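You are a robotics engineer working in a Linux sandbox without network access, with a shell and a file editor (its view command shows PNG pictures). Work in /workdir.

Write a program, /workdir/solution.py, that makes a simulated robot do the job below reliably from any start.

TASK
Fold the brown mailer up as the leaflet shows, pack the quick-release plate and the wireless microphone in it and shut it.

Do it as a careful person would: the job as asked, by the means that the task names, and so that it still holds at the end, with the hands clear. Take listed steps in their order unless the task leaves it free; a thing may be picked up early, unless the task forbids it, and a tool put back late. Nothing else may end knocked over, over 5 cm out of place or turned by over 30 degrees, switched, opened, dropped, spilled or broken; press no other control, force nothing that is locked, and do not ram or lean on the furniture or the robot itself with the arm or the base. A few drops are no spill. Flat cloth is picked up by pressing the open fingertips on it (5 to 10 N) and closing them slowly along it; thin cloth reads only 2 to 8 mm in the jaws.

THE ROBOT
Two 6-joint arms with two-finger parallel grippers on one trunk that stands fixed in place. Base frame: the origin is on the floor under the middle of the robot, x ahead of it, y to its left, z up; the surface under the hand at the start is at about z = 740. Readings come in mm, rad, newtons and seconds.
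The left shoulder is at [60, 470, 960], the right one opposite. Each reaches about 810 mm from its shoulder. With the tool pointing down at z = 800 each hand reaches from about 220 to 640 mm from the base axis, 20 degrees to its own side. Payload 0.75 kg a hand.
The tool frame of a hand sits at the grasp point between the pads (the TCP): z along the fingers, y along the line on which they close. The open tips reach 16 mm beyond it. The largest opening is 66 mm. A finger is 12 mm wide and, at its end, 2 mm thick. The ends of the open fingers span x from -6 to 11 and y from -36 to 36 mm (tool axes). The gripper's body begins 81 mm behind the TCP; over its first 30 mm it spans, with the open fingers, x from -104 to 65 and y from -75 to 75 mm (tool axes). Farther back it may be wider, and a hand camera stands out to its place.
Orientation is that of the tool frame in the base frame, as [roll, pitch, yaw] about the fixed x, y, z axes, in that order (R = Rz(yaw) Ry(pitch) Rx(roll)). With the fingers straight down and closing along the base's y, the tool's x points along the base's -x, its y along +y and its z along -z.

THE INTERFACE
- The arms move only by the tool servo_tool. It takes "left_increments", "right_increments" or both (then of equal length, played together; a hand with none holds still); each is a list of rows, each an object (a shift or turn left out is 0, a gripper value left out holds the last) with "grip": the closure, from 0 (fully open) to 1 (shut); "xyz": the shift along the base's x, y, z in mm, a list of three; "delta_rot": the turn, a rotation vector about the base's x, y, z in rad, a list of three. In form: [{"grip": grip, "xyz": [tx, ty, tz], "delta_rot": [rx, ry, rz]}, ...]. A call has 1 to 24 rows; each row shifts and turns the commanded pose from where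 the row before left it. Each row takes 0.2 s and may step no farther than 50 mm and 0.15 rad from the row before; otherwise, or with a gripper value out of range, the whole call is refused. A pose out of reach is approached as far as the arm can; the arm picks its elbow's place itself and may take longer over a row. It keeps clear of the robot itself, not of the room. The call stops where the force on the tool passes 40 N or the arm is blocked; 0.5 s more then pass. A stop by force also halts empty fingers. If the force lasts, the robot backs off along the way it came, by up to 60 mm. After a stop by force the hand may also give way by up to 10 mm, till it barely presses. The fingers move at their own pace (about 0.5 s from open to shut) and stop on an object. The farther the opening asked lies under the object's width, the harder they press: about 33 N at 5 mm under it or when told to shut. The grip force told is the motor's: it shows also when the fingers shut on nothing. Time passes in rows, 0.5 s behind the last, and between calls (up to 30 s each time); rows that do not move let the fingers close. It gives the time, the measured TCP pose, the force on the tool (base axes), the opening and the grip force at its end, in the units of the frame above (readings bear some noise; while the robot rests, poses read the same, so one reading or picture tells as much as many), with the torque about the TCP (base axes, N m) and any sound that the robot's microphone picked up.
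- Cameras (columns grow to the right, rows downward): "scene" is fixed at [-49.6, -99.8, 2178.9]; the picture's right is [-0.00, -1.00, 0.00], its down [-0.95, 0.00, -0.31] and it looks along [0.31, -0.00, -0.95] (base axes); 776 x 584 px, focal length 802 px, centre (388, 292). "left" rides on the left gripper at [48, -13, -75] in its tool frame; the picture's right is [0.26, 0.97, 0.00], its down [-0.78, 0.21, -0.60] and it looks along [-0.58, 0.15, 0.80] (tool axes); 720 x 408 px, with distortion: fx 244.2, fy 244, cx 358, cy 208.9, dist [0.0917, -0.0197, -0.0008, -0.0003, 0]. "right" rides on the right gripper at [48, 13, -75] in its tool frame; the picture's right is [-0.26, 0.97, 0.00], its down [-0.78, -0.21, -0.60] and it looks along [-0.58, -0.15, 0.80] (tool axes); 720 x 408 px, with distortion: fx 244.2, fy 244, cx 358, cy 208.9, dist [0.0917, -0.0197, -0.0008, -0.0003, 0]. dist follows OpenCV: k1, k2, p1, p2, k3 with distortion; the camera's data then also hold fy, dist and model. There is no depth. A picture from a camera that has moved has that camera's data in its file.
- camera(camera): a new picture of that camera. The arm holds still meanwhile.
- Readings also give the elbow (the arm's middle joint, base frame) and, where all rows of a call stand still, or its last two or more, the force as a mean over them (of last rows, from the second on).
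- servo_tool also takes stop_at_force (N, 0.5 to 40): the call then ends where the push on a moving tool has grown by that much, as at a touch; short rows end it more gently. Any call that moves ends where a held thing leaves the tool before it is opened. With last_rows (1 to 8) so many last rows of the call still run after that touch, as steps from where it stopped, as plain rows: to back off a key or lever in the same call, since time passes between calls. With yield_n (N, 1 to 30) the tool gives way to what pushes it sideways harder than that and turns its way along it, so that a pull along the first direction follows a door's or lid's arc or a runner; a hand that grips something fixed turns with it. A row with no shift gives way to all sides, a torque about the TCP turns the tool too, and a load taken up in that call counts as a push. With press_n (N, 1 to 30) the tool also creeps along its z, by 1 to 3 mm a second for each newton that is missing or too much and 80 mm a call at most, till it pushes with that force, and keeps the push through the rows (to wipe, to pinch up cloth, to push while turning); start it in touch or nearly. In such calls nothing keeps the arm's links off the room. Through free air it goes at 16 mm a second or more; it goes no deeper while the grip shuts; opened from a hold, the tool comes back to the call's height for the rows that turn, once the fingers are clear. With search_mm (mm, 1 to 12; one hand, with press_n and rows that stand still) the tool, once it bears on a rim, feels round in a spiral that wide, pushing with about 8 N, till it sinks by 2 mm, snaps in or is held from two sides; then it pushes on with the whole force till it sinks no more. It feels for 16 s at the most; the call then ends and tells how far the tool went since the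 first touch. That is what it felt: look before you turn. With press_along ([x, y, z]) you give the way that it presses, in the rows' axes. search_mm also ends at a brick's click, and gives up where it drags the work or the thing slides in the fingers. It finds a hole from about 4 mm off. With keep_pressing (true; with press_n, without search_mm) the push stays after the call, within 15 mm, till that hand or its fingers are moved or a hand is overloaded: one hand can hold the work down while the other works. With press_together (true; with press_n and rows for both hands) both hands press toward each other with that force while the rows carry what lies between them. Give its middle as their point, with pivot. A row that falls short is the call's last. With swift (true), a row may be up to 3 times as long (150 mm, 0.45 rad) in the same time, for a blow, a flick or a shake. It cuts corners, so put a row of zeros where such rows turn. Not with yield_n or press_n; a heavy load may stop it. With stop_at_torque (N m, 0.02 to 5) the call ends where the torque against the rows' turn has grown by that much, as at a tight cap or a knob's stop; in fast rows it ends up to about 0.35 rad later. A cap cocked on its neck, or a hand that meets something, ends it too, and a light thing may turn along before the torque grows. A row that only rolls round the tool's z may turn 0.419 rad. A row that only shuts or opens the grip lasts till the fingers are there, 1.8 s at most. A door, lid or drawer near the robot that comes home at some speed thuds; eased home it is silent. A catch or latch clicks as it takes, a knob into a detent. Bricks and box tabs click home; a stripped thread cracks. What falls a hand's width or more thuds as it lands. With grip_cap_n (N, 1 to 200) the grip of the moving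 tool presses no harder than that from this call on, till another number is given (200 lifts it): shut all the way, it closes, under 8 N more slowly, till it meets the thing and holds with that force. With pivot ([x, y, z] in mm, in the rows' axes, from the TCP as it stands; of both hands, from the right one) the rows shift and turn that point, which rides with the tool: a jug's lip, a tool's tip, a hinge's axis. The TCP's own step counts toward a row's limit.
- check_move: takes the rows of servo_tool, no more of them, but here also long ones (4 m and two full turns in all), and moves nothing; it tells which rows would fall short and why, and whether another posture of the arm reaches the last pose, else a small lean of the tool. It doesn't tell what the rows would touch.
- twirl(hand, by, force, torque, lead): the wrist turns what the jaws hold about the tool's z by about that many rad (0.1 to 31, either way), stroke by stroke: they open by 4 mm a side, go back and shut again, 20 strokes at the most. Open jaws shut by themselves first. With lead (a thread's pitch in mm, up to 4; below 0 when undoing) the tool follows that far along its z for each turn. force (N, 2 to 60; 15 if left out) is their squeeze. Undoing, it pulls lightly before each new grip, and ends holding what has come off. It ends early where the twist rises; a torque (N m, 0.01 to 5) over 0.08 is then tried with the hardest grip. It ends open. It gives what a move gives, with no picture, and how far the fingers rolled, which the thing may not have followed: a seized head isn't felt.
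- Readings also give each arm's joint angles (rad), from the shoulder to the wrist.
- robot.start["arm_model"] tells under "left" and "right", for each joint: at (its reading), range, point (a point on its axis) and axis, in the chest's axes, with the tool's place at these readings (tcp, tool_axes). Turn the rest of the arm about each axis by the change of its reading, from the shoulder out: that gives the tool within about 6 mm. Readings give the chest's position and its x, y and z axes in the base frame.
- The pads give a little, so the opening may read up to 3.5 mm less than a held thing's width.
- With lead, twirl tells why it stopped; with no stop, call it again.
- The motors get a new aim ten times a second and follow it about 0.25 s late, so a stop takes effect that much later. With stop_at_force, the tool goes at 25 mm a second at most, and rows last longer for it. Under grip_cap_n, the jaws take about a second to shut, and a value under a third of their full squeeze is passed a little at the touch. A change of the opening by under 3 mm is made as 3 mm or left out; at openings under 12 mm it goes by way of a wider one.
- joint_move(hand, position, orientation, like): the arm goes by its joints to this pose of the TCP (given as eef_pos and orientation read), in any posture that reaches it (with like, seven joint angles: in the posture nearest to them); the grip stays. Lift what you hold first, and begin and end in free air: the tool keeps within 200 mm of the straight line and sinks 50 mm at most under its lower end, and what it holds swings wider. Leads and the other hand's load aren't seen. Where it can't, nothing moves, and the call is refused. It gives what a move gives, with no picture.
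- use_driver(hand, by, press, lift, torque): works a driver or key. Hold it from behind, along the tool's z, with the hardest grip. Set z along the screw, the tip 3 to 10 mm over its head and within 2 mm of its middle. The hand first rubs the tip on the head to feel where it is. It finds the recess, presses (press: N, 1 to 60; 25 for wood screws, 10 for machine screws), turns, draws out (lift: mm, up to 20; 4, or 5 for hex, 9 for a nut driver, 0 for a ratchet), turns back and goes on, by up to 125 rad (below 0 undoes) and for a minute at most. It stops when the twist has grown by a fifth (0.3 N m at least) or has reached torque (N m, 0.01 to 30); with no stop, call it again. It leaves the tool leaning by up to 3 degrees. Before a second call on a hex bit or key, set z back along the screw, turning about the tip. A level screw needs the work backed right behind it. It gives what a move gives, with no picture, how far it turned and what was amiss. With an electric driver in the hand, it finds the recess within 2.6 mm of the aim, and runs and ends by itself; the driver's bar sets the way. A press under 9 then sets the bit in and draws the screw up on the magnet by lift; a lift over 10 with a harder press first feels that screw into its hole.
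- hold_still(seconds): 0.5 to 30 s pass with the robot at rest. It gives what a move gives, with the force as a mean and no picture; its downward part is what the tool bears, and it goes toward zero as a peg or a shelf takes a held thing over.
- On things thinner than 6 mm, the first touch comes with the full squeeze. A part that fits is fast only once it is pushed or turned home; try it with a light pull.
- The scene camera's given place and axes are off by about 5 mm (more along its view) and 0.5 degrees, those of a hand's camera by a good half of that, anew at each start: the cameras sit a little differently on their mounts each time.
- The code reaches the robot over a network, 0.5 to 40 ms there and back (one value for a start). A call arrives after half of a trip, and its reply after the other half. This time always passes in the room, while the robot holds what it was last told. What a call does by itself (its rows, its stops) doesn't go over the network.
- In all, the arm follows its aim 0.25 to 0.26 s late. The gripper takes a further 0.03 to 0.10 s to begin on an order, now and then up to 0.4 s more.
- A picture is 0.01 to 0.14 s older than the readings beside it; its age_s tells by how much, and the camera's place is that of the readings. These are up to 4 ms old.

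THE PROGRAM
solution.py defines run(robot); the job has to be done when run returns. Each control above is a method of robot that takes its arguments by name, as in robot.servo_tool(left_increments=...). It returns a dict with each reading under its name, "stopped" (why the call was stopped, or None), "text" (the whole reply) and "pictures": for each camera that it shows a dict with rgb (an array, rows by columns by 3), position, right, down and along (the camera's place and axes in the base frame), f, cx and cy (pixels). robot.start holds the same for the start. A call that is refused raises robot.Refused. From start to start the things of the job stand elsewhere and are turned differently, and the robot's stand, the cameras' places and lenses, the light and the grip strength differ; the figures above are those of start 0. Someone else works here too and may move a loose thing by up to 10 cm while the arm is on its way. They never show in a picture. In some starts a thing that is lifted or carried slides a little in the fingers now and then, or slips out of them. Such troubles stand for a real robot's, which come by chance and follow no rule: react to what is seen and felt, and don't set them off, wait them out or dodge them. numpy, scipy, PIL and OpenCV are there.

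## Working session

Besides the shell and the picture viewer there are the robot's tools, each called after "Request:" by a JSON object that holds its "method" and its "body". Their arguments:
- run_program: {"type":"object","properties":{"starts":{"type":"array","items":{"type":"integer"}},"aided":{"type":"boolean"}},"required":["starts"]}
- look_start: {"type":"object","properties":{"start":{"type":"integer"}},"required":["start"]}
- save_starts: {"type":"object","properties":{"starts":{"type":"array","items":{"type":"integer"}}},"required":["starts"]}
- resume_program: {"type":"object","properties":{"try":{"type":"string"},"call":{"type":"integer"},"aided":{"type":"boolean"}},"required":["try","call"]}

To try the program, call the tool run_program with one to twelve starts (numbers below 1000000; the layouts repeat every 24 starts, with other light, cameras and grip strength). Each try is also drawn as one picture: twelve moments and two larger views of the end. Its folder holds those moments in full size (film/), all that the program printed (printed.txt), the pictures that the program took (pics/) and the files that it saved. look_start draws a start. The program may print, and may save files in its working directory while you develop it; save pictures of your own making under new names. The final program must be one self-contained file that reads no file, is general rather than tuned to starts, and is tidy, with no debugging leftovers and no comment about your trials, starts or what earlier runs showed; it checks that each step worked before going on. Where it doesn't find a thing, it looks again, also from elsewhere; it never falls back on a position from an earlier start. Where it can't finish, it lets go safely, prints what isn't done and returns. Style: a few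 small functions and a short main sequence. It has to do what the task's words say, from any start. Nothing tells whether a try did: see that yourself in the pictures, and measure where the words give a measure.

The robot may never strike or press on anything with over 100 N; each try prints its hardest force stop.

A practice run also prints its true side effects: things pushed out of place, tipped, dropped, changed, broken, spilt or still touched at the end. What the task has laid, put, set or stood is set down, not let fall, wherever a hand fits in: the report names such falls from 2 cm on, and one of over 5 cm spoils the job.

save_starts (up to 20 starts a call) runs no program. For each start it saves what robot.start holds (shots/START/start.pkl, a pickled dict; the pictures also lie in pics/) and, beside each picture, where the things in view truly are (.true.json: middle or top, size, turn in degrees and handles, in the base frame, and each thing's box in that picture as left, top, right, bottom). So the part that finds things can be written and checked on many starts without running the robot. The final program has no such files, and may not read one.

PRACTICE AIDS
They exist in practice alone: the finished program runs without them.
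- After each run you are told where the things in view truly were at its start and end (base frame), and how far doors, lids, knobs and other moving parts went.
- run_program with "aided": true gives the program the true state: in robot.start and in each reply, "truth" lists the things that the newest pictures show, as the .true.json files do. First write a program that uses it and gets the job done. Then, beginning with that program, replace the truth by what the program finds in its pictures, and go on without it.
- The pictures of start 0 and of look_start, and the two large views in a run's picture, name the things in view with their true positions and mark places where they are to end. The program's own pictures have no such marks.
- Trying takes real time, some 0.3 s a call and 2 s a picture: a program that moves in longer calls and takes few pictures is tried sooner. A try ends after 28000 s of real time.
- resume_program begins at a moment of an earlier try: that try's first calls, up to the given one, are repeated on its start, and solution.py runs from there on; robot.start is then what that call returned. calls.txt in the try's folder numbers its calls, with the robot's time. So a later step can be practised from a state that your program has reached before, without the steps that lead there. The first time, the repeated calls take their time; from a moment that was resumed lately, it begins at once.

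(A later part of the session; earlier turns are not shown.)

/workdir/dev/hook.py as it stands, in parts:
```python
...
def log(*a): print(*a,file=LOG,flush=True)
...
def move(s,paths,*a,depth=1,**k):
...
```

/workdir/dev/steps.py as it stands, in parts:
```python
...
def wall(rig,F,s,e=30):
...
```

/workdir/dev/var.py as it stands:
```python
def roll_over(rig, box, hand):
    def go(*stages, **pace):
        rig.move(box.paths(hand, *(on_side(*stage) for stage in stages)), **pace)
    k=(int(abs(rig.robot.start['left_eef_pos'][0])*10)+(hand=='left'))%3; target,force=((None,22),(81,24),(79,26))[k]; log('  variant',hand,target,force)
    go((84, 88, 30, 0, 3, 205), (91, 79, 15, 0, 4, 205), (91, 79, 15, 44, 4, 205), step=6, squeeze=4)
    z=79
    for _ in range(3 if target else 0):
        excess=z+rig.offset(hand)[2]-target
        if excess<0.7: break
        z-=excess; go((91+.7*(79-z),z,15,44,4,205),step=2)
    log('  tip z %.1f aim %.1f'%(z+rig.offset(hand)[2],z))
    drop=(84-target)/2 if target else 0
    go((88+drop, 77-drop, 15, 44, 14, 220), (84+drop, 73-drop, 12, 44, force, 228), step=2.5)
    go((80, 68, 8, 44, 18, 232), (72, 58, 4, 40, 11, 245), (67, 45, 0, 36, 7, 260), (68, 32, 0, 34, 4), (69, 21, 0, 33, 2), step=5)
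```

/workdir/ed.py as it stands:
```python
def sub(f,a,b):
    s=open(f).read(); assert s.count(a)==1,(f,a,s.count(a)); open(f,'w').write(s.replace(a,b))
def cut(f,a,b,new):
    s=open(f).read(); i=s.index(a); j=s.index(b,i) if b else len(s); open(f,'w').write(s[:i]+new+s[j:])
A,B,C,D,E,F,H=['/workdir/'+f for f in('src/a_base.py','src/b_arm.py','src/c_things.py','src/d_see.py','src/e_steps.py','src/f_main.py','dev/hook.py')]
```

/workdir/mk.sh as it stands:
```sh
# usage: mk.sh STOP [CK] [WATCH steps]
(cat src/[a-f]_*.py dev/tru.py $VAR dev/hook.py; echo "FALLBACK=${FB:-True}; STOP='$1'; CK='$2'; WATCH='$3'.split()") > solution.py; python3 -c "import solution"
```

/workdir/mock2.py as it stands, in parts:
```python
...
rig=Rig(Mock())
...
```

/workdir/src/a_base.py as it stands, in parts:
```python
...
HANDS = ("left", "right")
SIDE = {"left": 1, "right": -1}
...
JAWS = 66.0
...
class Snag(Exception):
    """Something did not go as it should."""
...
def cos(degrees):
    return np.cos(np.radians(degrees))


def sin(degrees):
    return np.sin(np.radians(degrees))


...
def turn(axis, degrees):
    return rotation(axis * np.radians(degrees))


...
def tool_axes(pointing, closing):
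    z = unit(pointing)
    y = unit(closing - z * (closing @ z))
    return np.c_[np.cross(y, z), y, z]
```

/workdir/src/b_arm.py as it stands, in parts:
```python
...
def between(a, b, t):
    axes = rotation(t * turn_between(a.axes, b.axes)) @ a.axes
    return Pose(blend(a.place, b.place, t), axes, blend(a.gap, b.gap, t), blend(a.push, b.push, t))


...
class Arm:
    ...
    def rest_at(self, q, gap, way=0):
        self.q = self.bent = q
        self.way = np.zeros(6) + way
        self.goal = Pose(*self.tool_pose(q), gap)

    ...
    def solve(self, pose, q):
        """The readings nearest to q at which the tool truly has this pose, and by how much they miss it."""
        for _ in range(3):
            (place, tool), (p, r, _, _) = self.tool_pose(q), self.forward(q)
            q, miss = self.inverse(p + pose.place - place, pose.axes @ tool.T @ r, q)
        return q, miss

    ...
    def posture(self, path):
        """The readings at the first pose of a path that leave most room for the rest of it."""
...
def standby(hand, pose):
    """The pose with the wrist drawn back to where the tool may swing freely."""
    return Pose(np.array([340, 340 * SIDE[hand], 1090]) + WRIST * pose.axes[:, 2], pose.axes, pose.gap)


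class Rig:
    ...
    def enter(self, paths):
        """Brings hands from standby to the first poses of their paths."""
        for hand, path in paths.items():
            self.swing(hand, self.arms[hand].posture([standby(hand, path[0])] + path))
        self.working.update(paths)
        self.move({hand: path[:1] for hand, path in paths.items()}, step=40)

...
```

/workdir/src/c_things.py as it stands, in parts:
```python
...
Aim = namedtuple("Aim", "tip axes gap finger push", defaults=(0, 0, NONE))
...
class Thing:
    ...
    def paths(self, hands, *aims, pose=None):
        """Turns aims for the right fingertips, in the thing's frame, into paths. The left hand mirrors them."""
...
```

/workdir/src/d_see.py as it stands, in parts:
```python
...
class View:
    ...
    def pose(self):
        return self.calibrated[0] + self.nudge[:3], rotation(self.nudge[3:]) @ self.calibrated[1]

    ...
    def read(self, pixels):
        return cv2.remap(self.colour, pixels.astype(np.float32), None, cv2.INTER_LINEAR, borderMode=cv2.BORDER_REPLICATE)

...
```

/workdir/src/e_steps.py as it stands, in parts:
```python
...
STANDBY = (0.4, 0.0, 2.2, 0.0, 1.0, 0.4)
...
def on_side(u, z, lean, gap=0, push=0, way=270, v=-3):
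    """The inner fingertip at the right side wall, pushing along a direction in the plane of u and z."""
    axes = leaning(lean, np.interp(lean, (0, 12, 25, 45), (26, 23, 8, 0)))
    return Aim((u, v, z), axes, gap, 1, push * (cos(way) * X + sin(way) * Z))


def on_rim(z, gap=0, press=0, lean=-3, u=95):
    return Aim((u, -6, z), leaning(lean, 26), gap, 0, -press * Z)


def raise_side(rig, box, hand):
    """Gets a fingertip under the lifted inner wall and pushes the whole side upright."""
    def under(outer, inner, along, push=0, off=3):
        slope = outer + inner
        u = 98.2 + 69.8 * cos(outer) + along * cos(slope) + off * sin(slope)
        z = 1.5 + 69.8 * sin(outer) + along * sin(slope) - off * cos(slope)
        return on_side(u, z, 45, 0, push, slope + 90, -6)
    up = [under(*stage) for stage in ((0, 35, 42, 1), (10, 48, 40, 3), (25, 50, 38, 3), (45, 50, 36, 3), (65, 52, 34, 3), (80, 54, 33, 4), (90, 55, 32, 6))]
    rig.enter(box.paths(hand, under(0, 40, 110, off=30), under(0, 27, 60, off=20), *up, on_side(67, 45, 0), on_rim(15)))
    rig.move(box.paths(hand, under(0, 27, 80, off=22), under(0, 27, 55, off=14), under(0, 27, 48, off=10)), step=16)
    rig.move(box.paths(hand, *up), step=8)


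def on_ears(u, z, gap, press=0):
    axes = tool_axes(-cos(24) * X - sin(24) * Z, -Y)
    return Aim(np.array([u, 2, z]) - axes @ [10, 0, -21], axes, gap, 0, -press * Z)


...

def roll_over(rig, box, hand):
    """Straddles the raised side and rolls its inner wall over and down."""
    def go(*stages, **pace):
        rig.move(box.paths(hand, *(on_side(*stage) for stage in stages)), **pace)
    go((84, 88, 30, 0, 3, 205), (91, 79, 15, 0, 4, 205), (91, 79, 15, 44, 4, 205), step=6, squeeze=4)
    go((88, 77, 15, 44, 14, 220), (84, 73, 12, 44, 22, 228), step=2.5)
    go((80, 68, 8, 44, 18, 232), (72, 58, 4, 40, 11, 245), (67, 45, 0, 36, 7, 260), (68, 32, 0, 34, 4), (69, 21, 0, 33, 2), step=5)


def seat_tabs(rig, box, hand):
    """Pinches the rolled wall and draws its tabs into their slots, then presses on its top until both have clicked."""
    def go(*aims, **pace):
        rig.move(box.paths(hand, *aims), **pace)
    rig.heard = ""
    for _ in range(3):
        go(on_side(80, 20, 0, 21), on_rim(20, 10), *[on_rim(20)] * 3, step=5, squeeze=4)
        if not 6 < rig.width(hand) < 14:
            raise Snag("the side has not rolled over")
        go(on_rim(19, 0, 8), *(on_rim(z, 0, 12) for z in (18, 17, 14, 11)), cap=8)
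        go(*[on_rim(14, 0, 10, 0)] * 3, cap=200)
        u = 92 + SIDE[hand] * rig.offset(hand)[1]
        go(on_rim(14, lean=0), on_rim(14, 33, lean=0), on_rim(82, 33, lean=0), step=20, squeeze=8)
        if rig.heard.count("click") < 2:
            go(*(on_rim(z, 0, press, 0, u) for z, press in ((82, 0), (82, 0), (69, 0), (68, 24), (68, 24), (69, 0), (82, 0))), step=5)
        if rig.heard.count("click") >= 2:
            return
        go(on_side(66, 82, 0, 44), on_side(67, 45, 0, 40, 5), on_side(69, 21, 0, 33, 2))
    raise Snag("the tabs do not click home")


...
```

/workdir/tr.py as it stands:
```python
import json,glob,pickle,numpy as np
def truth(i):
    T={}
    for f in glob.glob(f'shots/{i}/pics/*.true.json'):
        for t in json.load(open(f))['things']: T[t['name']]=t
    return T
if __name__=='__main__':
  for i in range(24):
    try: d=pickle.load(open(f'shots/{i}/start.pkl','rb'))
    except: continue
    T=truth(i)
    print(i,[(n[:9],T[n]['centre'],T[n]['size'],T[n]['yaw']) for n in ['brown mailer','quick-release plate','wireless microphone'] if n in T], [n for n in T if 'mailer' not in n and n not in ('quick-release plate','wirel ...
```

View /workdir/v/a.png

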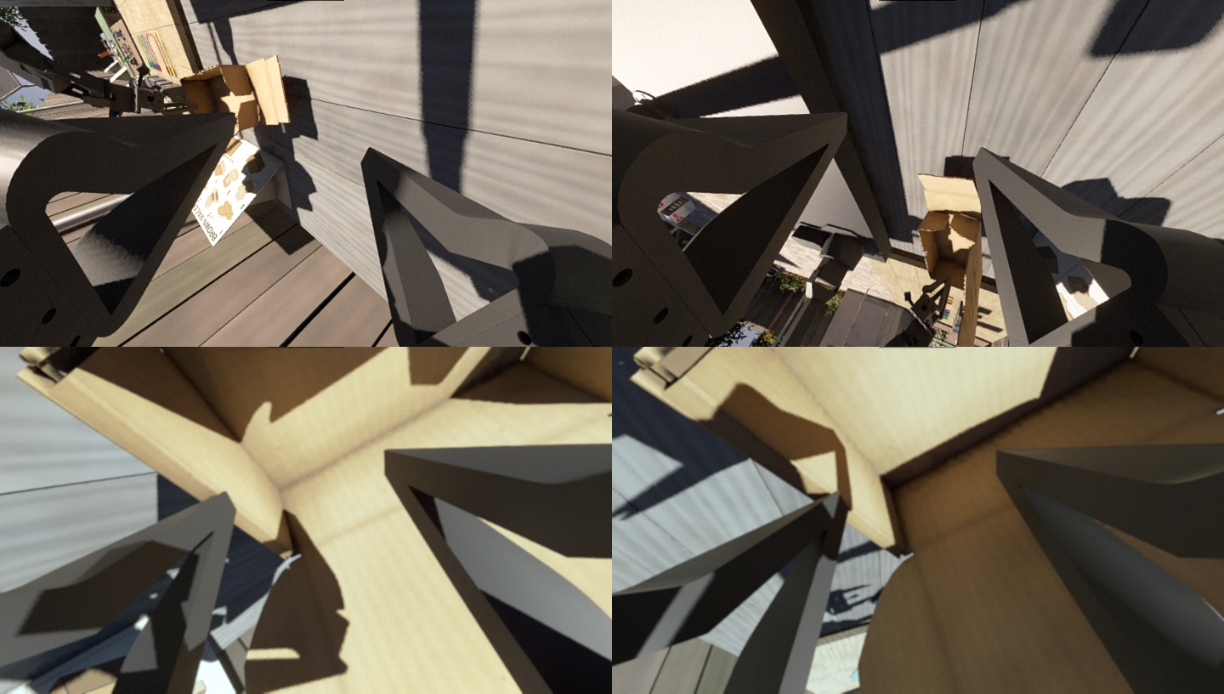

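```bash
cd /workdir && cat > /tmp/e1.py <<'EOF'
from ed import *
cut(E,'def raise_side(','def on_ears(','''def on_crest(z, press=0):
    """The shut fingertips with their blunt edge across the rolled wall."""
    return Aim((95, -3, z), turn(X, 26) @ tool_axes(-Z, Y), 0, 0, -press * Z)


def raise_side(rig, box, hand):
    """Pushes the side upright from under its lifted inner wall, then once more from close to the narrow top strip."""
    def under(outer, inner, along, push=0, off=3):
        slope = outer + inner
        u = 98.2 + 69.8 * cos(outer) + along * cos(slope) + off * sin(slope)
        z = 1.5 + 69.8 * sin(outer) + along * sin(slope) - off * cos(slope)
        return on_side(u, z, 45, 0, push, slope + 90, -6)

    def go(*stages, **pace):
        rig.move(box.paths(hand, *(under(*stage) for stage in stages)), **pace)
    rig.enter(box.paths(hand, under(0, 40, 110, off=30), under(0, 27, 60, off=20), under(90, 55, 32), on_side(67, 45, 0), on_rim(15), on_crest(68)))
    go((0, 27, 80, 0, 22), (0, 27, 55, 0, 14), (0, 27, 48, 0, 10), step=16)
    go((0, 35, 42, 1), (10, 48, 40, 3), (25, 50, 38, 3), (45, 50, 36, 3), (65, 52, 34, 3), (80, 54, 33, 4), (90, 52, 32, 5), step=8)
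    go((75, 40, 33), (55, 30, 33), (35, 24, 33), (35, 24, 10), step=12)
    go((47, 24, 10), (60, 26, 10, 2), (75, 29, 10, 3), (90, 33, 10, 4), step=6)


''')
cut(E,'    go((84, 88, 30, 0, 3, 205)','    go((80, 68, 8, 44','''    go((94, 80, 15, 0, 4, 205), (94, 80, 15, 44, 4, 205), step=6, squeeze=4)
    go((90, 78, 15, 44, 15, 215), (85, 74, 12, 44, 22, 226), step=2.5)
''')
cut(E,'        u = 92 + SIDE[hand]','    raise Snag("the tabs do not click','''        go(on_rim(14, lean=0), on_rim(14, 33, lean=0), on_rim(88, 33, lean=0), step=20, squeeze=8)
        if rig.heard.count("click") < 2:
            go(on_crest(88), on_crest(69), on_crest(68, 24), on_crest(68, 24), on_crest(69), on_crest(88), step=5)
        if rig.heard.count("click") >= 2:
            return
        go(on_side(66, 88, 0, JAWS), on_side(67, 45, 0, 56, 5), on_side(69, 21, 0, 33, 2))
''')
EOF
PYTHONPATH=. python3 /tmp/e1.py && cat > mkvar.py <<'EOF'
s=open('src/e_steps.py').read()
def fn(n):
    i=s.index('def '+n+'('); return s[i:s.index('\n\n\n',i)]+'\n'
a=fn('raise_side').replace(', 10)',', 10+DV)').replace(', 10, ',', 10+DV, ').replace('0, 10+DV), step=16','0, 10), step=16').replace('    def under(',"    global DV\n    DV=(0,-3.5,3.5)[(int(abs(rig.robot.start['left_eef_pos'][0])*10)+(hand=='left'))%3]; log('  variant',hand,DV)\n    def under(")
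b=fn('roll_over').replace('(94, 80,','(94-.5*DV, 80+.8*DV,').replace('(90, 78,','(90-.5*DV, 78+.8*DV,').replace('(85, 74,','(85-.5*DV, 74+.8*DV,')
open('dev/var.py','w').write(a+b)
EOF
python3 mkvar.py; cat dev/var.py; cat mock2.py | head -60
```

```text
def raise_side(rig, box, hand):
    """Pushes the side upright from under its lifted inner wall, then once more from close to the narrow top strip."""
    global DV
    DV=(0,-3.5,3.5)[(int(abs(rig.robot.start['left_eef_pos'][0])*10)+(hand=='left'))%3]; log('  variant',hand,DV)
    def under(outer, inner, along, push=0, off=3):
        slope = outer + inner
        u = 98.2 + 69.8 * cos(outer) + along * cos(slope) + off * sin(slope)
        z = 1.5 + 69.8 * sin(outer) + along * sin(slope) - off * cos(slope)
        return on_side(u, z, 45, 0, push, slope + 90, -6)

    def go(*stages, **pace):
        rig.move(box.paths(hand, *(under(*stage) for stage in stages)), **pace)
    rig.enter(box.paths(hand, under(0, 40, 110, off=30), under(0, 27, 60, off=20), under(90, 55, 32), on_side(67, 45, 0), on_rim(15), on_crest(68)))
    go((0, 27, 80, 0, 22), (0, 27, 55, 0, 14), (0, 27, 48, 0, 10), step=16)
    go((0, 35, 42, 1), (10, 48, 40, 3), (25, 50, 38, 3), (45, 50, 36, 3), (65, 52, 34, 3), (80, 54, 33, 4), (90, 52, 32, 5), step=8)
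    go((75, 40, 33), (55, 30, 33), (35, 24, 33), (35, 24, 10+DV), step=12)
    go((47, 24, 10+DV), (60, 26, 10+DV, 2), (75, 29, 10+DV, 3), (90, 33, 10+DV, 4), step=6)
def roll_over(rig, box, hand):
    """Straddles the raised side and rolls its inner wall over and down."""
    def go(*stages, **pace):
        rig.move(box.paths(hand, *(on_side(*stage) for stage in stages)), **pace)
    go((94-.5*DV, 80+.8*DV, 15, 0, 4, 205), (94-.5*DV, 80+.8*DV, 15, 44, 4, 205), step=6, squeeze=4)
    go((90-.5*DV, 78+.8*DV, 15, 44, 15, 215), (85-.5*DV, 74+.8*DV, 12, 44, 22, 226), step=2.5)
    go((80, 68, 8, 44, 18, 232), (72, 58, 4, 40, 11, 245), (67, 45, 0, 36, 7, 260), (68, 32, 0, 34, 4), (69, 21, 0, 33, 2), step=5)
"""kinematic dry run: python3 mock2.py [layout]"""
import pickle,sys,glob,time
exec(''.join(open(f).read() for f in sorted(glob.glob('/workdir/src/[a-f]_*.py'))))
sys.path.insert(0,'dev'); import shape
from tr import truth
np.set_printoptions(suppress=True,precision=1,linewidth=170)
N=int(sys.argv[1]) if len(sys.argv)>1 else 13; low={}; WORK=[]
import json; LEAF=json.load(open('dev/leaf.json'))
class Mock:
    class Refused(Exception): pass
    def __init__(s): s.start=pickle.load(open(f'shots/{N}/start.pkl','rb')); s.t=0; s.n=0; s.pics=0
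    def reply(s):
        r=dict(stopped=None,text='',time=s.t,heard='click, click' if s.n%7==0 else ''); s.n+=1
        for h,a in rig.arms.items():
            p,R=a.forward(a.q)[:2]; r.update({h+'_eef_pos':p,h+'_orientation':Rotation.from_matrix(R).as_euler('xyz'),h+'_joint angles':np.insert(a.q,2,0),h+'_ft_force':NONE,h+'_finger_force':30,h+'_width':45 if a.goal.gap==33 else max(a.goal.gap,8)})
        return r
    def joint_move(s,hand,position,orientation,like):
        a=rig.arms[hand]; s.t+=1.5
        for t in np.linspace(0,1,14): check({hand:(blend(a.q,np.delete(like,2),t),a.goal.gap)},False)
        return s.reply()
    def servo_tool(s,**k):
        n=max(len(v) for m,v in k.items() if 'incr' in m); s.t+=.5+.2*n
        for i in range(n): check({h:Q[h].pop(0) for h in HANDS if h+'_increments' in k},True)
        return s.reply()
Q={h:[] for h in HANDS}; _cmd=Arm.command
def command(a,pose):
    r=_cmd(a,pose); h=[k for k in HANDS if rig.arms[k] is a][0]; Q[h].append((a.q,pose.gap)); e=np.linalg.norm(a.tool_pose(a.q)[0]-pose.place)
    if e>1: note('IK'+h[0],-e,'')
    if pose.place[2]<960 and abs(pose.place[1])<230 and (np.any(pose.push) or pose.gap<1): WORK.append(a.q)
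    return r
Arm.command=command
def note(k,v,tag):
    if v<low.get(k,(999,))[0]: low[k]=(v,tag)
def grid(n):
    o=np.array(box.panels[n].outline,float); e=np.concatenate([np.linspace(a,b,5) for a,b in zip(o,np.roll(o,1,0))]); c=o.mean(0); e=np.concatenate([c+(e-c)*k for k in(1,.5)]); return np.c_[e,0*e[:,0]]
def check(now,servo):
    S={h:now.get(h,(a.q,a.goal.gap)) for h,a in rig.arms.items()}; P={h:rig.arms[h].forward(S[h][0])[:2] for h in HANDS}; G={h:1-S[h][1]/66 for h in HANDS}
    C={h:shape.cloud(h,G[h])@P[h][1].T+P[h][0] for h in HANDS}
    if np.linalg.norm(P['left'][0]-P['right'][0])<330:
        d,i,n,h=min((*shape.who(h,G[h],*P[h],C[o][::2]),h) for h,o in(HANDS,HANDS[::-1])); note('hands',d,f'{h[0]}.{n}/{shape.NAMES[2*i//125]}')
    ax,org=box.frames(); names=list(box.panels)
    for h in now:
        c=C[h]; q=S[h][0]; k=h[0]; note('plat'+k,np.maximum(c[:,0]-176,c[:,2]-838).min(),''); note('low'+k,c[1000:,2].min()-740,'')
        lim=rig.arms[h].limits; j=np.minimum(q-lim[:,0],lim[:,1]-q); note('lim'+k,j.min()*100,f'J{j.argmin()+1}'); note('elb'+k,q[2]*35,'')
        if servo: note('J5'+k,abs(q[4])*60,'')
        for li,(lx,ly,lyaw) in LEAF.items():
            uv=(c[:,:2]-[lx,ly])@turn(Z,lyaw)[:2,:2]; d=np.maximum.reduce([(-96+(c[:,2]-740)/1.37-uv[:,1])*.8,np.abs(uv[:,0])-210,c[:,2]-1005]); note('leaf'+k,d.min(),f"{li}.{shape.NAMES[d.argmin()//125]}@{c[d.argmin()].round()}")
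        for n in names:
            if n in WATCH or not servo:
                i=names.index(n); X_=GR[n]@ax[i].T+org[i]
                if X_[:,2].max()>760 and np.linalg.norm(X_.mean(0)-P[h][0])<330: d,_,w=shape.who(h,G[h],*P[h],X_,body=servo and WATCH[n]); note(k+':'+n+('' if servo else '(swing)'),d+5,w)
class V:
    def __init__(s,rig,c): rig.robot.pics+=1
View=V; T=truth(N); box,items=make_things(); GR={n:grid(n) for n in box.panels}; WATCH={}
def places(*a): return [(*T['brown mailer']['centre'][:2],np.radians(T['brown mailer']['yaw']))]
def locate(v,t,*a):
    n=t.name[4:].replace('micro','wireless micro'); t.pose[:]=(*T[n]['centre'][:2],np.radians(T[n]['yaw'])); return 1
calibrate=lambda *a: [None]*20
def track(*a): return 1
search=lambda *a: 0
```

```bash
cd /workdir && sed -n 60,90p mock2.py | cut -c1-260; sed -i "s/heard='click, click' if s.n%7==0 else ''/heard='click, click' if s.n%13==0 else ''/" mock2.py; python3 mock2.py 13 lockL 2>&1 | tail -8 | cut -c1-900
```

```text
search=lambda *a: 0
fit=agreement=lambda *a: 1
refine=lambda *a: (np.ones(100),0)
Rig.touch=lambda s,p: s.move(p)
rig=Rig(Mock())
if __name__=='__main__':
    only=sys.argv[2:] 
    for name,(_,step,*args) in zip('survey parkL parkR line back front earsR earsL inner lockR lockL packL packR tuck wings lower shut'.split(),steps(items)):
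        f=lambda: (step(rig,box,*args),name in('packR','lockR') and tour(rig,SURVEY))
        ups=['back','lid','tuck','left wing','right wing','front']
        WATCH={n:False for n in ups if name in('far','pryF','front','inner','packL','packR')}|{n:True for n in ups if name in('earsR','earsL','lockR','lockL','tuck','wings')}
        if name=='front': WATCH.pop('front')
        if name.startswith('ears') or name[:4]=='lock': WATCH.update({n:False for n in ups[1:5]})
        f(); w=' '.join(f"{k}({t})={v-5*(':' in k):.0f}".replace('()','') for k,(v,t) in low.items() if v<(40 if "leaf" in k else 15)); low.clear()
        if w: print(name,w)
        if only and name==only[0]: break
    print('time',round(rig.robot.t),'calls',rig.robot.n,'pics',rig.robot.pics); np.save('v/work.npy',WORK)
parkR leafr(14.a1@[ 493. -320.  754.])=8
back lowl=6 lowr=6 leafr(14.dummy@[ 519. -238.  825.])=22
front lowl=6 lowr=6 leafr(14.rail@[ 471. -230.  777.])=33 l:lid(rail)=-4 l:left wing(dummy)=-20 r:lid(rail)=-4 r:right wing(dummy)=-20
earsR leafr(14.rail@[ 537. -259.  808.])=-1 r:right wing(rail)=0
earsL l:left wing(rail)=0
lockR limr(J6)=8 leafr(14.b0@[ 618. -286.  969.])=31
lockL liml(J6)=8
time 607 calls 322 pics 118
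```

```bash
cd /workdir && cat > /tmp/t.py <<'EOF'
import sys; sys.argv=['x','13']
src=open('mock2.py').read().split("if __name__")[0]; exec(src)
for x,yaw in((395,-90),(378,-94),(405,-86)):
  box.pose[:]=x,0,np.radians(yaw)
  for sgn in (1,-1):
    def on_crest(z,press=0): return Aim((95,-3,z),turn(X,26)@tool_axes(-Z,sgn*Y),0,0,-press*Z)
    for h in HANDS[1:]:
        a=rig.arms[h]; a.rest_at(np.array(STANDBY),66)
        P=box.paths(h,on_side(200,40,45),on_side(94,80,45),on_side(67,45,0),on_rim(15),on_crest(68))[h]
        q=a.posture([standby(h,P[0])]+P); out=[]
        for p,n in zip([standby(h,P[0])]+P,P):
            for t in np.linspace(0,1,8): q=a.solve(between(p,n,t),q)[0]
            out.append(q[3:].round(2).tolist())
        print(x,yaw,sgn,out)
print(a.limits)
EOF
python3 /tmp/t.py
```

```text
395 -90 1 [[1.33, 0.76, -0.79], [1.25, 0.67, -0.42], [-0.57, 0.77, 1.42], [-0.65, 0.72, 1.48], [-0.58, 0.73, 2.98]]
395 -90 -1 [[1.33, 0.76, -0.79], [1.25, 0.67, -0.42], [-0.57, 0.77, 1.42], [-0.65, 0.72, 1.48], [-0.57, 0.75, -0.17]]
378 -94 1 [[1.52, 0.69, -0.91], [1.39, 0.58, -0.48], [-0.59, 0.81, 1.54], [-0.65, 0.76, 1.6], [-0.6, 0.78, 3.05]]
378 -94 -1 [[1.52, 0.69, -0.91], [1.39, 0.58, -0.48], [-0.59, 0.81, 1.54], [-0.65, 0.76, 1.6], [-0.59, 0.8, -0.04]]
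405 -86 1 [[1.19, 0.83, -0.71], [1.15, 0.76, -0.38], [-0.56, 0.73, 1.31], [-0.64, 0.68, 1.38], [-0.56, 0.7, 2.86]]
405 -86 -1 [[1.19, 0.83, -0.71], [1.15, 0.76, -0.38], [-0.56, 0.73, 1.31], [-0.64, 0.68, 1.38], [-0.55, 0.71, -0.28]]
[[-3.1  3.1]
 [-1.8  1.2]
 [ 0.   3.1]
 [-3.1  3.1]
 [-1.8  2.2]
 [-3.1  3.1]]
```

```bash
cd /workdir && PYTHONPATH=. python3 -c "
from ed import *
sub(E,'Aim((95, -3, z), turn(X, 26) @ tool_axes(-Z, Y), 0, 0, -press * Z)','Aim((95, -3, z), turn(X, 26) @ tool_axes(-Z, -Y), 0, 0, -press * Z)')
sub('/workdir/mock2.py','v<(40 if \"leaf\" in k else 15)','v<(40 if \"leaf\" in k or k==\"hands\" else 15)')
"; python3 mock2.py 13 lockL 2>&1 | tail -4 | cut -c1-900; python3 mkvar.py; VAR=dev/var.py FB=False sh mk.sh "" "" "roll_over split" && python3 smoke.py 0 1 | tail -5
```

```text
earsL hands(r.b1/b0)=33 l:left wing(rail)=0
lockR leafr(14.b0@[ 618. -286.  969.])=31
lockL hands(r.rail/dummy)=1
time 607 calls 322 pics 118
   ! 552  click, click
   ! 559  click, click
   ! 569  click, click
END call 572 t 421
calls 421
```

```bash
cd /workdir && PYTHONPATH=. python3 -c "
from ed import *
sub(E,'Aim((95, -3, z), turn(X, 26) @ tool_axes(-Z, -Y), 0, 0, -press * Z)','Aim((95, -3, z), turn(Z, 20) @ turn(X, 26) @ tool_axes(-Z, Y), 0, 0, -press * Z)')
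sub('/workdir/mock2.py','v<(40 if \"leaf\" in k or k==\"hands\" else 15)','v<(40 if \"leaf\" in k or k==\"hands\" or \"lim\" in k and name[:4]==\"lock\" else 15)')
"; python3 mock2.py 13 lockL 2>&1 | tail -4 | cut -c1-900
```

```text
earsL hands(r.b1/b0)=33 l:left wing(rail)=0
lockR liml(J2)=39 limr(J5)=40 leafr(14.b0@[ 618. -286.  969.])=31
lockL hands(l.rail/rail)=30
time 604 calls 322 pics 118
```

```bash
cd /workdir && python3 mkvar.py; VAR=dev/var.py FB=False sh mk.sh "" "" "roll_over split" && python3 smoke.py 0 1 | tail -2
```

```text
END call 572 t 421
calls 421
```

Request:
{"method": "run_program", "body": {"starts": [76,77,89,90,91,93,94,95,61,51,58,68], "aided": true}}

```text
start 76: the program ran to its end; ended at 669 s after 420 calls; force stops 0; side effects: none; picture: runs/073_start76/film.png
truly, at the start (base frame, mm): brown mailer middle [281.0, -4.0, 741.0], turned -73.0 degrees; quick-release plate middle [632.0, 256.0, 748.0], turned 3.0 degrees; brown mailer inside top [285.0, -3.0, 743.0], turned -73.0 degrees; wireless microphone middle [381.0, -326.0, 749.0], turned -113.0 degrees; brown mailer right inner wall middle [338.0, -195.0, 741.0], turned to 0.0 degrees (shut 90.0, open 0.0); brown mailer right wall top middle [329.0, -162.0, 741.0], turned to 0.0 degrees (shut 90.0, open 0.0); brown mailer right outer wall middle [319.0, -129.0, 741.0], turned to 0.0 degrees (shut 90.0, open 0.0); brown mailer right back ear middle [404.0, -95.0, 741.0], turned to 0.0 degrees (shut 90.0, open 0.0); brown mailer right lid wing middle [491.0, -57.0, 741.0], turned to 0.0 degrees (shut 90.0, open 0.0); brown mailer right front ear middle [228.0, -148.0, 741.0], turned to -0.0 degrees (shut 90.0, open 0.0); brown mailer back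 wall middle [371.0, 22.0, 741.0], turned to -0.0 degrees (shut 90.0, open 0.0); brown mailer lid middle [458.0, 48.0, 741.0], turned to -0.0 degrees (shut 90.0, open 0.0); brown mailer front wall middle [193.0, -31.0, 741.0], turned to 0.0 degrees (shut 90.0, open 0.0); brown mailer tuck flap middle [542.0, 74.0, 741.0], turned to -0.0 degrees (shut 90.0, open 0.0); folded teal t-shirt middle [329.0, 1009.0, 771.0], turned -89.0 degrees; brown mailer left back ear middle [334.0, 139.0, 741.0], turned to 0.0 degrees (shut 90.0, open 0.0)
truly, at the end (base frame, mm): brown mailer middle [405.0, 130.0, 741.0], turned -95.0 degrees; quick-release plate middle [397.0, 425.0, 748.0], turned -33.0 degrees; brown mailer inside top [409.0, 130.0, 743.0], turned -95.0 degrees; wireless microphone middle [401.0, -434.0, 749.0], turned -147.0 degrees; brown mailer left inner wall middle [421.0, 326.0, 754.0], turned to 22.5 degrees (shut 90.0, open 0.0); brown mailer left front ear middle [365.0, 230.0, 780.0], turned to 87.4 degrees (shut 90.0, open 0.0); brown mailer left wall top middle [418.0, 295.0, 742.0], turned to 0.7 degrees (shut 90.0, open 0.0); brown mailer left outer wall middle [416.0, 260.0, 742.0], turned to 0.0 degrees (shut 90.0, open 0.0); brown mailer left back ear middle [468.0, 224.0, 782.0], turned to 83.3 degrees (shut 90.0, open 0.0); brown mailer front wall middle [331.0, 136.0, 770.0], turned to 66.4 degrees (shut 90.0, open 0.0); brown mailer left lid wing middle [543.0, 230.0, 845.0], turned to 0.2 degrees (shut 90.0, open 0.0); brown mailer back wall middle [484.0, 124.0, 768.0], turned to 57.3 degrees (shut 90.0, open 0.0); brown mailer lid middle [533.0, 120.0, 845.0], turned to -0.5 degrees (shut 90.0, open 0.0); brown mailer right inner wall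 middle [392.0, -37.0, 810.0], turned to 31.7 degrees (shut 90.0, open 0.0); brown mailer right front ear middle [349.0, 38.0, 780.0], turned to 86.1 degrees (shut 90.0, open 0.0); brown mailer tuck flap middle [581.0, 116.0, 918.0], turned to -0.0 degrees (shut 90.0, open 0.0)
truly, parts that move: brown mailer right inner wall turns from 90 (shut) to 0 (open) degrees: 0 at the start, -0.1 to 67.8 on the way, 31.7 at the end; brown mailer right wall top turns from 90 (shut) to 0 (open) degrees: 0 at the start, 0 to 12.7 on the way, 0.7 at the end; brown mailer right outer wall turns from 90 (shut) to 0 (open) degrees: 0 at the start, -0.4 to 93.1 on the way, 34.6 at the end; brown mailer right back ear turns from 90 (shut) to 0 (open) degrees: 0 at the start, -17.2 to 164.8 on the way, 83.1 at the end; brown mailer right lid wing turns from 90 (shut) to 0 (open) degrees: 0 at the start, 0 to 0.5 on the way, 0.5 at the end; brown mailer right front ear turns from 90 (shut) to 0 (open) degrees: -0 at the start, -16.6 to 170.5 on the way, 86.1 at the end; brown mailer back wall turns from 90 (shut) to 0 (open) degrees: -0 at the start, -0.3 to 138.7 on the way, 57.3 at the end; brown mailer lid turns from 90 (shut) to 0 (open) degrees: -0 at the start, -0.6 to 0.2 on the way, -0.5 at the end
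Backing off: the side has not rolled over
FAIL lockR the mailer is not to be seen

start 77: the program ran to its end; ended at 870 s after 539 calls; force stops 2, the hardest at 40 N; side effects: none; picture: runs/073_start77/film.png
truly, at the start (base frame, mm): brown mailer middle [357.0, 32.0, 741.0], turned -96.0 degrees; quick-release plate middle [603.0, 224.0, 748.0], turned 65.0 degrees; brown mailer inside top [361.0, 32.0, 743.0], turned -96.0 degrees; wireless microphone middle [421.0, -226.0, 749.0], turned 139.0 degrees; brown mailer right inner wall middle [336.0, -166.0, 741.0], turned to 0.0 degrees (shut 90.0, open 0.0); brown mailer right wall top middle [340.0, -132.0, 741.0], turned to 0.0 degrees (shut 90.0, open 0.0); brown mailer left inner wall middle [378.0, 230.0, 741.0], turned to 0.0 degrees (shut 90.0, open 0.0); brown mailer right outer wall middle [343.0, -97.0, 741.0], turned to 0.0 degrees (shut 90.0, open 0.0); brown mailer left wall top middle [374.0, 196.0, 741.0], turned to 0.0 degrees (shut 90.0, open 0.0); brown mailer right back ear middle [435.0, -99.0, 741.0], turned to 0.0 degrees (shut 90.0, open 0.0); brown mailer left outer wall middle [371.0, 161.0, 741.0], turned to 0.0 degrees (shut 90.0, open 0.0); brown mailer left back ear middle [461.0, 144.0, 741.0], turned to 0.0 degrees (shut 90.0, open 0.0); brown mailer right front ear middle [253.0, -80.0, 741.0], turned to -0.0 degrees (shut 90.0, open 0.0); brown mailer right lid wing middle [530.0, -97.0, 741.0], turned to 0.0 degrees (shut 90.0, open 0.0); brown mailer left front ear middle [279.0, 163.0, 741.0], turned to -0.0 degrees (shut 90.0, open 0.0); brown mailer left lid wing middle [553.0, 122.0, 741.0], turned to 0.0 degrees (shut 90.0, open 0.0)
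truly, at the end (base frame, mm): brown mailer middle [428.0, 124.0, 741.0], turned -98.0 degrees; quick-release plate middle [390.0, 433.0, 748.0], turned -33.0 degrees; brown mailer inside top [432.0, 124.0, 743.0], turned -98.0 degrees; wireless microphone middle [399.0, -431.0, 749.0], turned -146.0 degrees; brown mailer left front ear middle [398.0, 226.0, 779.0], turned to 86.0 degrees (shut 90.0, open 0.0); brown mailer left inner wall middle [457.0, 319.0, 753.0], turned to 21.8 degrees (shut 90.0, open 0.0); brown mailer left wall top middle [452.0, 287.0, 742.0], turned to 0.5 degrees (shut 90.0, open 0.0); brown mailer left outer wall middle [447.0, 253.0, 742.0], turned to 0.0 degrees (shut 90.0, open 0.0); brown mailer left back ear middle [491.0, 213.0, 780.0], turned to 84.9 degrees (shut 90.0, open 0.0); brown mailer front wall middle [358.0, 134.0, 771.0], turned to 72.2 degrees (shut 90.0, open 0.0); brown mailer left lid wing middle [555.0, 217.0, 855.0], turned to 1.4 degrees (shut 90.0, open 0.0); brown mailer back wall middle [502.0, 113.0, 770.0], turned to 65.5 degrees (shut 90.0, open 0.0); brown mailer lid middle [539.0, 108.0, 854.0], turned to 0.4 degrees (shut 90.0, open 0.0); brown mailer right front ear middle [370.0, 35.0, 779.0], turned to 86.0 degrees (shut 90.0, open 0.0); brown mailer tuck flap middle [575.0, 103.0, 934.0], turned to -0.0 degrees (shut 90.0, open 0.0); brown mailer right inner wall middle [412.0, 8.0, 803.0], turned to 72.8 degrees (shut 90.0, open 0.0)
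truly, parts that move: brown mailer right inner wall turns from 90 (shut) to 0 (open) degrees: 0 at the start, 0 to 137.6 on the way, 72.8 at the end; brown mailer right wall top turns from 90 (shut) to 0 (open) degrees: 0 at the start, 0 to 59.8 on the way, 40.7 at the end; brown mailer left inner wall turns from 90 (shut) to 0 (open) degrees: 0 at the start, 0 to 51.9 on the way, 21.8 at the end; brown mailer right outer wall turns from 90 (shut) to 0 (open) degrees: 0 at the start, -0.1 to 91.6 on the way, 42.6 at the end; brown mailer left wall top turns from 90 (shut) to 0 (open) degrees: 0 at the start, 0 to 10.7 on the way, 0.5 at the end; brown mailer right back ear turns from 90 (shut) to 0 (open) degrees: 0 at the start, -17.3 to 164.4 on the way, 83.7 at the end; brown mailer left outer wall turns from 90 (shut) to 0 (open) degrees: 0 at the start, 0 to 0.7 on the way, 0 at the end; brown mailer left back ear turns from 90 (shut) to 0 (open) degrees: 0 at the start, -16.8 to 167.4 on the way, 84.9 at the end
Backing off: the side has not rolled over
Backing off: stopped in row 20 (right hand): the force on the tool passed its limit at 40 N (the readings are from after the stop); the commanded pose is now the measured one
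Backing off: stopped in row 3 (right hand): the force on the tool passed its limit at 40 N (the readings are from after the stop); the commanded pose is now the measured one
FAIL lockR the side does not lock

start 89: the program ran to its end; ended at 183 s after 174 calls; force stops 0; side effects: none; picture: runs/073_start89/film.png
truly, at the start (base frame, mm): brown mailer middle [365.0, -16.0, 741.0], turned -59.0 degrees; quick-release plate middle [634.0, 241.0, 748.0], turned -171.0 degrees; brown mailer inside top [368.0, -13.0, 743.0], turned -59.0 degrees; wireless microphone middle [284.0, -228.0, 749.0], turned -3.0 degrees; brown mailer right front ear middle [349.0, -168.0, 741.0], turned to -0.0 degrees (shut 90.0, open 0.0); brown mailer right wall top middle [450.0, -157.0, 741.0], turned to 0.0 degrees (shut 90.0, open 0.0); brown mailer right outer wall middle [432.0, -127.0, 741.0], turned to 0.0 degrees (shut 90.0, open 0.0); brown mailer right inner wall middle [468.0, -186.0, 741.0], turned to 0.0 degrees (shut 90.0, open 0.0); brown mailer front wall middle [285.0, -63.0, 741.0], turned to 0.0 degrees (shut 90.0, open 0.0); brown mailer right back ear middle [506.0, -73.0, 741.0], turned to 0.0 degrees (shut 90.0, open 0.0); brown mailer back wall middle [444.0, 33.0, 741.0], turned to -0.0 degrees (shut 90.0, open 0.0); brown mailer left front ear middle [223.0, 42.0, 741.0], turned to -0.0 degrees (shut 90.0, open 0.0); brown mailer right lid wing middle [580.0, -14.0, 741.0], turned to 0.0 degrees (shut 90.0, open 0.0); brown mailer left outer wall middle [297.0, 96.0, 741.0], turned to 0.0 degrees (shut 90.0, open 0.0); brown mailer lid middle [523.0, 80.0, 741.0], turned to -0.0 degrees (shut 90.0, open 0.0); folded teal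 t-shirt middle [329.0, 1059.0, 771.0], turned -89.0 degrees
truly, at the end (base frame, mm): brown mailer middle [365.0, -16.0, 741.0], turned -59.0 degrees; quick-release plate middle [693.0, 191.0, 748.0], turned -173.0 degrees; brown mailer inside top [368.0, -13.0, 743.0], turned -59.0 degrees; wireless microphone middle [284.0, -228.0, 749.0], turned -3.0 degrees; brown mailer right front ear middle [349.0, -168.0, 741.0], turned to -0.0 degrees (shut 90.0, open 0.0); brown mailer left inner wall middle [262.0, 155.0, 741.0], turned to 0.0 degrees (shut 90.0, open 0.0); brown mailer right inner wall middle [468.0, -186.0, 741.0], turned to 0.0 degrees (shut 90.0, open 0.0); brown mailer left back ear middle [380.0, 137.0, 741.0], turned to 0.0 degrees (shut 90.0, open 0.0); brown mailer left lid wing middle [466.0, 175.0, 741.0], turned to 0.0 degrees (shut 90.0, open 0.0); brown mailer right wall top middle [450.0, -157.0, 741.0], turned to 0.0 degrees (shut 90.0, open 0.0); brown mailer left wall top middle [279.0, 126.0, 741.0], turned to 0.0 degrees (shut 90.0, open 0.0); brown mailer right outer wall middle [432.0, -127.0, 741.0], turned to 0.0 degrees (shut 90.0, open 0.0); brown mailer left outer wall middle [297.0, 96.0, 741.0], turned to 0.0 degrees (shut 90.0, open 0.0); brown mailer front wall middle [285.0, -63.0, 741.0], turned to 0.0 degrees (shut 90.0, open 0.0); brown mailer left front ear middle [223.0, 42.0, 741.0], turned to -0.0 degrees (shut 90.0, open 0.0); brown mailer right back ear middle [506.0, -73.0, 741.0], turned to 0.0 degrees (shut 90.0, open 0.0)
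truly, parts that move: brown mailer right front ear turns from 90 (shut) to 0 (open) degrees: -0 at the start, -0 to -0 on the way, -0 at the end; brown mailer right wall top turns from 90 (shut) to 0 (open) degrees: 0 at the start, 0 to 0 on the way, 0 at the end; brown mailer right outer wall turns from 90 (shut) to 0 (open) degrees: 0 at the start, 0 to 0 on the way, 0 at the end; brown mailer right inner wall turns from 90 (shut) to 0 (open) degrees: 0 at the start, 0 to 0 on the way, 0 at the end; brown mailer front wall turns from 90 (shut) to 0 (open) degrees: 0 at the start, 0 to 0 on the way, 0 at the end; brown mailer right back ear turns from 90 (shut) to 0 (open) degrees: 0 at the start, 0 to 0 on the way, 0 at the end; brown mailer back wall turns from 90 (shut) to 0 (open) degrees: -0 at the start, -0 to -0 on the way, -0 at the end; brown mailer left front ear turns from 90 (shut) to 0 (open) degrees: -0 at the start, -0 to -0 on the way, -0 at the end
Backing off: the quick-release plate is not where it was
Backing off: the quick-release plate is out of reach
Backing off: the quick-release plate is out of reach
Backing off: the quick-release plate is out of reach
Backing off: the quick-release plate is out of reach
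FAIL parkL the quick-release plate keeps getting away

start 90: the program ran to its end; ended at 825 s after 515 calls; force stops 0; side effects: none; picture: runs/073_start90/film.png
truly, at the start (base frame, mm): brown mailer middle [362.0, -87.0, 741.0], turned -71.0 degrees; quick-release plate middle [555.0, 177.0, 748.0], turned -87.0 degrees; brown mailer inside top [366.0, -86.0, 743.0], turned -71.0 degrees; wireless microphone middle [568.0, -228.0, 749.0], turned 86.0 degrees; brown mailer right inner wall middle [426.0, -276.0, 741.0], turned to 0.0 degrees (shut 90.0, open 0.0); brown mailer right wall top middle [415.0, -243.0, 741.0], turned to 0.0 degrees (shut 90.0, open 0.0); brown mailer right outer wall middle [403.0, -210.0, 741.0], turned to 0.0 degrees (shut 90.0, open 0.0); brown mailer right front ear middle [314.0, -232.0, 741.0], turned to -0.0 degrees (shut 90.0, open 0.0); brown mailer right back ear middle [488.0, -174.0, 741.0], turned to 0.0 degrees (shut 90.0, open 0.0); brown mailer left wall top middle [309.0, 69.0, 741.0], turned to 0.0 degrees (shut 90.0, open 0.0); brown mailer left inner wall middle [299.0, 102.0, 741.0], turned to 0.0 degrees (shut 90.0, open 0.0); brown mailer left outer wall middle [321.0, 36.0, 741.0], turned to 0.0 degrees (shut 90.0, open 0.0); brown mailer left front ear middle [236.0, 0.0, 741.0], turned to -0.0 degrees (shut 90.0, open 0.0); brown mailer left back ear middle [410.0, 58.0, 741.0], turned to 0.0 degrees (shut 90.0, open 0.0); brown mailer right lid wing middle [573.0, -132.0, 741.0], turned to 0.0 degrees (shut 90.0, open 0.0); brown mailer front wall middle [274.0, -117.0, 741.0], turned to 0.0 degrees (shut 90.0, open 0.0)
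truly, at the end (base frame, mm): brown mailer middle [429.0, 170.0, 741.0], turned -110.0 degrees; quick-release plate middle [390.0, 429.0, 748.0], turned 147.0 degrees; brown mailer inside top [433.0, 169.0, 743.0], turned -110.0 degrees; wireless microphone middle [394.0, -435.0, 749.0], turned -148.0 degrees; brown mailer left front ear middle [420.0, 277.0, 779.0], turned to 85.8 degrees (shut 90.0, open 0.0); brown mailer front wall middle [362.0, 195.0, 771.0], turned to 72.6 degrees (shut 90.0, open 0.0); brown mailer left inner wall middle [496.0, 355.0, 754.0], turned to 23.1 degrees (shut 90.0, open 0.0); brown mailer left outer wall middle [473.0, 292.0, 742.0], turned to 0.0 degrees (shut 90.0, open 0.0); brown mailer left wall top middle [485.0, 325.0, 742.0], turned to 0.8 degrees (shut 90.0, open 0.0); brown mailer left back ear middle [513.0, 244.0, 781.0], turned to 83.3 degrees (shut 90.0, open 0.0); brown mailer right front ear middle [354.0, 95.0, 779.0], turned to 86.6 degrees (shut 90.0, open 0.0); brown mailer left lid wing middle [585.0, 231.0, 847.0], turned to 0.3 degrees (shut 90.0, open 0.0); brown mailer back wall middle [502.0, 144.0, 769.0], turned to 58.9 degrees (shut 90.0, open 0.0); brown mailer lid middle [546.0, 127.0, 847.0], turned to -0.3 degrees (shut 90.0, open 0.0); brown mailer right outer wall middle [388.0, 59.0, 766.0], turned to 50.1 degrees (shut 90.0, open 0.0); brown mailer right inner wall middle [381.0, 40.0, 827.0], turned to 35.1 degrees (shut 90.0, open 0.0)
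truly, parts that move: brown mailer right inner wall turns from 90 (shut) to 0 (open) degrees: 0 at the start, 0 to 67.1 on the way, 35.1 at the end; brown mailer right wall top turns from 90 (shut) to 0 (open) degrees: 0 at the start, -0.1 to 24.8 on the way, 10.1 at the end; brown mailer right outer wall turns from 90 (shut) to 0 (open) degrees: 0 at the start, -0.1 to 91.4 on the way, 50.1 at the end; brown mailer right front ear turns from 90 (shut) to 0 (open) degrees: -0 at the start, -16.8 to 170.7 on the way, 86.6 at the end; brown mailer right back ear turns from 90 (shut) to 0 (open) degrees: 0 at the start, -17.2 to 165 on the way, 83.5 at the end; brown mailer left wall top turns from 90 (shut) to 0 (open) degrees: 0 at the start, 0 to 10.8 on the way, 0.8 at the end; brown mailer left inner wall turns from 90 (shut) to 0 (open) degrees: 0 at the start, 0 to 53.6 on the way, 23.1 at the end; brown mailer left outer wall turns from 90 (shut) to 0 (open) degrees: 0 at the start, -0.3 to 0.8 on the way, 0 at the end
Backing off: the side has not rolled over
Backing off: the side has not rolled over
FAIL lockR the mailer is not to be seen

start 91: the program ran to its end; ended at 922 s after 591 calls; force stops 0; side effects: none; picture: runs/073_start91/film.png
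truly, at the start (base frame, mm): brown mailer middle [411.0, -49.0, 741.0], turned 138.0 degrees; quick-release plate middle [476.0, 329.0, 748.0], turned 112.0 degrees; brown mailer inside top [409.0, -52.0, 743.0], turned 138.0 degrees; wireless microphone middle [406.0, -409.0, 749.0], turned 137.0 degrees; brown mailer right front ear middle [383.0, 101.0, 741.0], turned to -0.0 degrees (shut 90.0, open 0.0); brown mailer right wall top middle [290.0, 62.0, 741.0], turned to 0.0 degrees (shut 90.0, open 0.0); brown mailer right inner wall middle [264.0, 85.0, 741.0], turned to 0.0 degrees (shut 90.0, open 0.0); brown mailer left lid wing middle [368.0, -261.0, 741.0], turned to 0.0 degrees (shut 90.0, open 0.0); brown mailer right outer wall middle [315.0, 38.0, 741.0], turned to 0.0 degrees (shut 90.0, open 0.0); brown mailer left back ear middle [440.0, -199.0, 741.0], turned to 0.0 degrees (shut 90.0, open 0.0); brown mailer lid middle [287.0, -186.0, 741.0], turned to -0.0 degrees (shut 90.0, open 0.0); brown mailer back wall middle [349.0, -118.0, 741.0], turned to -0.0 degrees (shut 90.0, open 0.0); brown mailer right back ear middle [259.0, -34.0, 741.0], turned to 0.0 degrees (shut 90.0, open 0.0); brown mailer front wall middle [474.0, 19.0, 741.0], turned to 0.0 degrees (shut 90.0, open 0.0); brown mailer tuck flap middle [228.0, -250.0, 741.0], turned to -0.0 degrees (shut 90.0, open 0.0); brown mailer left outer wall middle [507.0, -137.0, 741.0], turned to 0.0 degrees (shut 90.0, open 0.0)
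truly, at the end (base frame, mm): brown mailer middle [398.0, 208.0, 749.0], turned -104.0 degrees; quick-release plate middle [401.0, 432.0, 748.0], turned 148.0 degrees; brown mailer inside top [402.0, 207.0, 750.0], turned -104.0 degrees; wireless microphone middle [407.0, -431.0, 749.0], turned -148.0 degrees; brown mailer left front ear middle [380.0, 312.0, 793.0], turned to 86.1 degrees (shut 90.0, open 0.0); brown mailer front wall middle [330.0, 225.0, 787.0], turned to 66.7 degrees (shut 90.0, open 0.0); brown mailer left outer wall middle [430.0, 334.0, 750.0], turned to 1.1 degrees (shut 90.0, open 0.0); brown mailer left wall top middle [439.0, 367.0, 750.0], turned to 0.8 degrees (shut 90.0, open 0.0); brown mailer left inner wall middle [448.0, 397.0, 764.0], turned to 23.2 degrees (shut 90.0, open 0.0); brown mailer left back ear middle [477.0, 288.0, 782.0], turned to 84.0 degrees (shut 90.0, open 0.0); brown mailer right front ear middle [332.0, 125.0, 793.0], turned to 86.3 degrees (shut 90.0, open 0.0); brown mailer left lid wing middle [557.0, 281.0, 840.0], turned to 0.3 degrees (shut 90.0, open 0.0); brown mailer back wall middle [475.0, 188.0, 767.0], turned to 60.1 degrees (shut 90.0, open 0.0); brown mailer lid middle [529.0, 174.0, 839.0], turned to -0.9 degrees (shut 90.0, open 0.0); brown mailer right outer wall middle [371.0, 91.0, 773.0], turned to 48.7 degrees (shut 90.0, open 0.0); brown mailer right back ear middle [429.0, 98.0, 782.0], turned to 83.4 degrees (shut 90.0, open 0.0)
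truly, parts that move: brown mailer right front ear turns from 90 (shut) to 0 (open) degrees: -0 at the start, -16 to 170.8 on the way, 86.3 at the end; brown mailer right wall top turns from 90 (shut) to 0 (open) degrees: 0 at the start, 0 to 12.1 on the way, 1.5 at the end; brown mailer right inner wall turns from 90 (shut) to 0 (open) degrees: 0 at the start, 0 to 70.9 on the way, 34.8 at the end; brown mailer left lid wing turns from 90 (shut) to 0 (open) degrees: 0 at the start, 0 to 0.4 on the way, 0.3 at the end; brown mailer right outer wall turns from 90 (shut) to 0 (open) degrees: 0 at the start, -0.4 to 92.9 on the way, 48.7 at the end; brown mailer left back ear turns from 90 (shut) to 0 (open) degrees: 0 at the start, -17.2 to 166 on the way, 84 at the end; brown mailer lid turns from 90 (shut) to 0 (open) degrees: -0 at the start, -1 to 0.2 on the way, -0.9 at the end; brown mailer back wall turns from 90 (shut) to 0 (open) degrees: -0 at the start, -0.3 to 139 on the way, 60.1 at the end
Backing off: the side has not rolled over
Backing off: the side has not rolled over
FAIL lockR the mailer is not to be seen

start 93: the program ran to its end; ended at 826 s after 512 calls; force stops 2, the hardest at 40 N; side effects: none; picture: runs/073_start93/film.png
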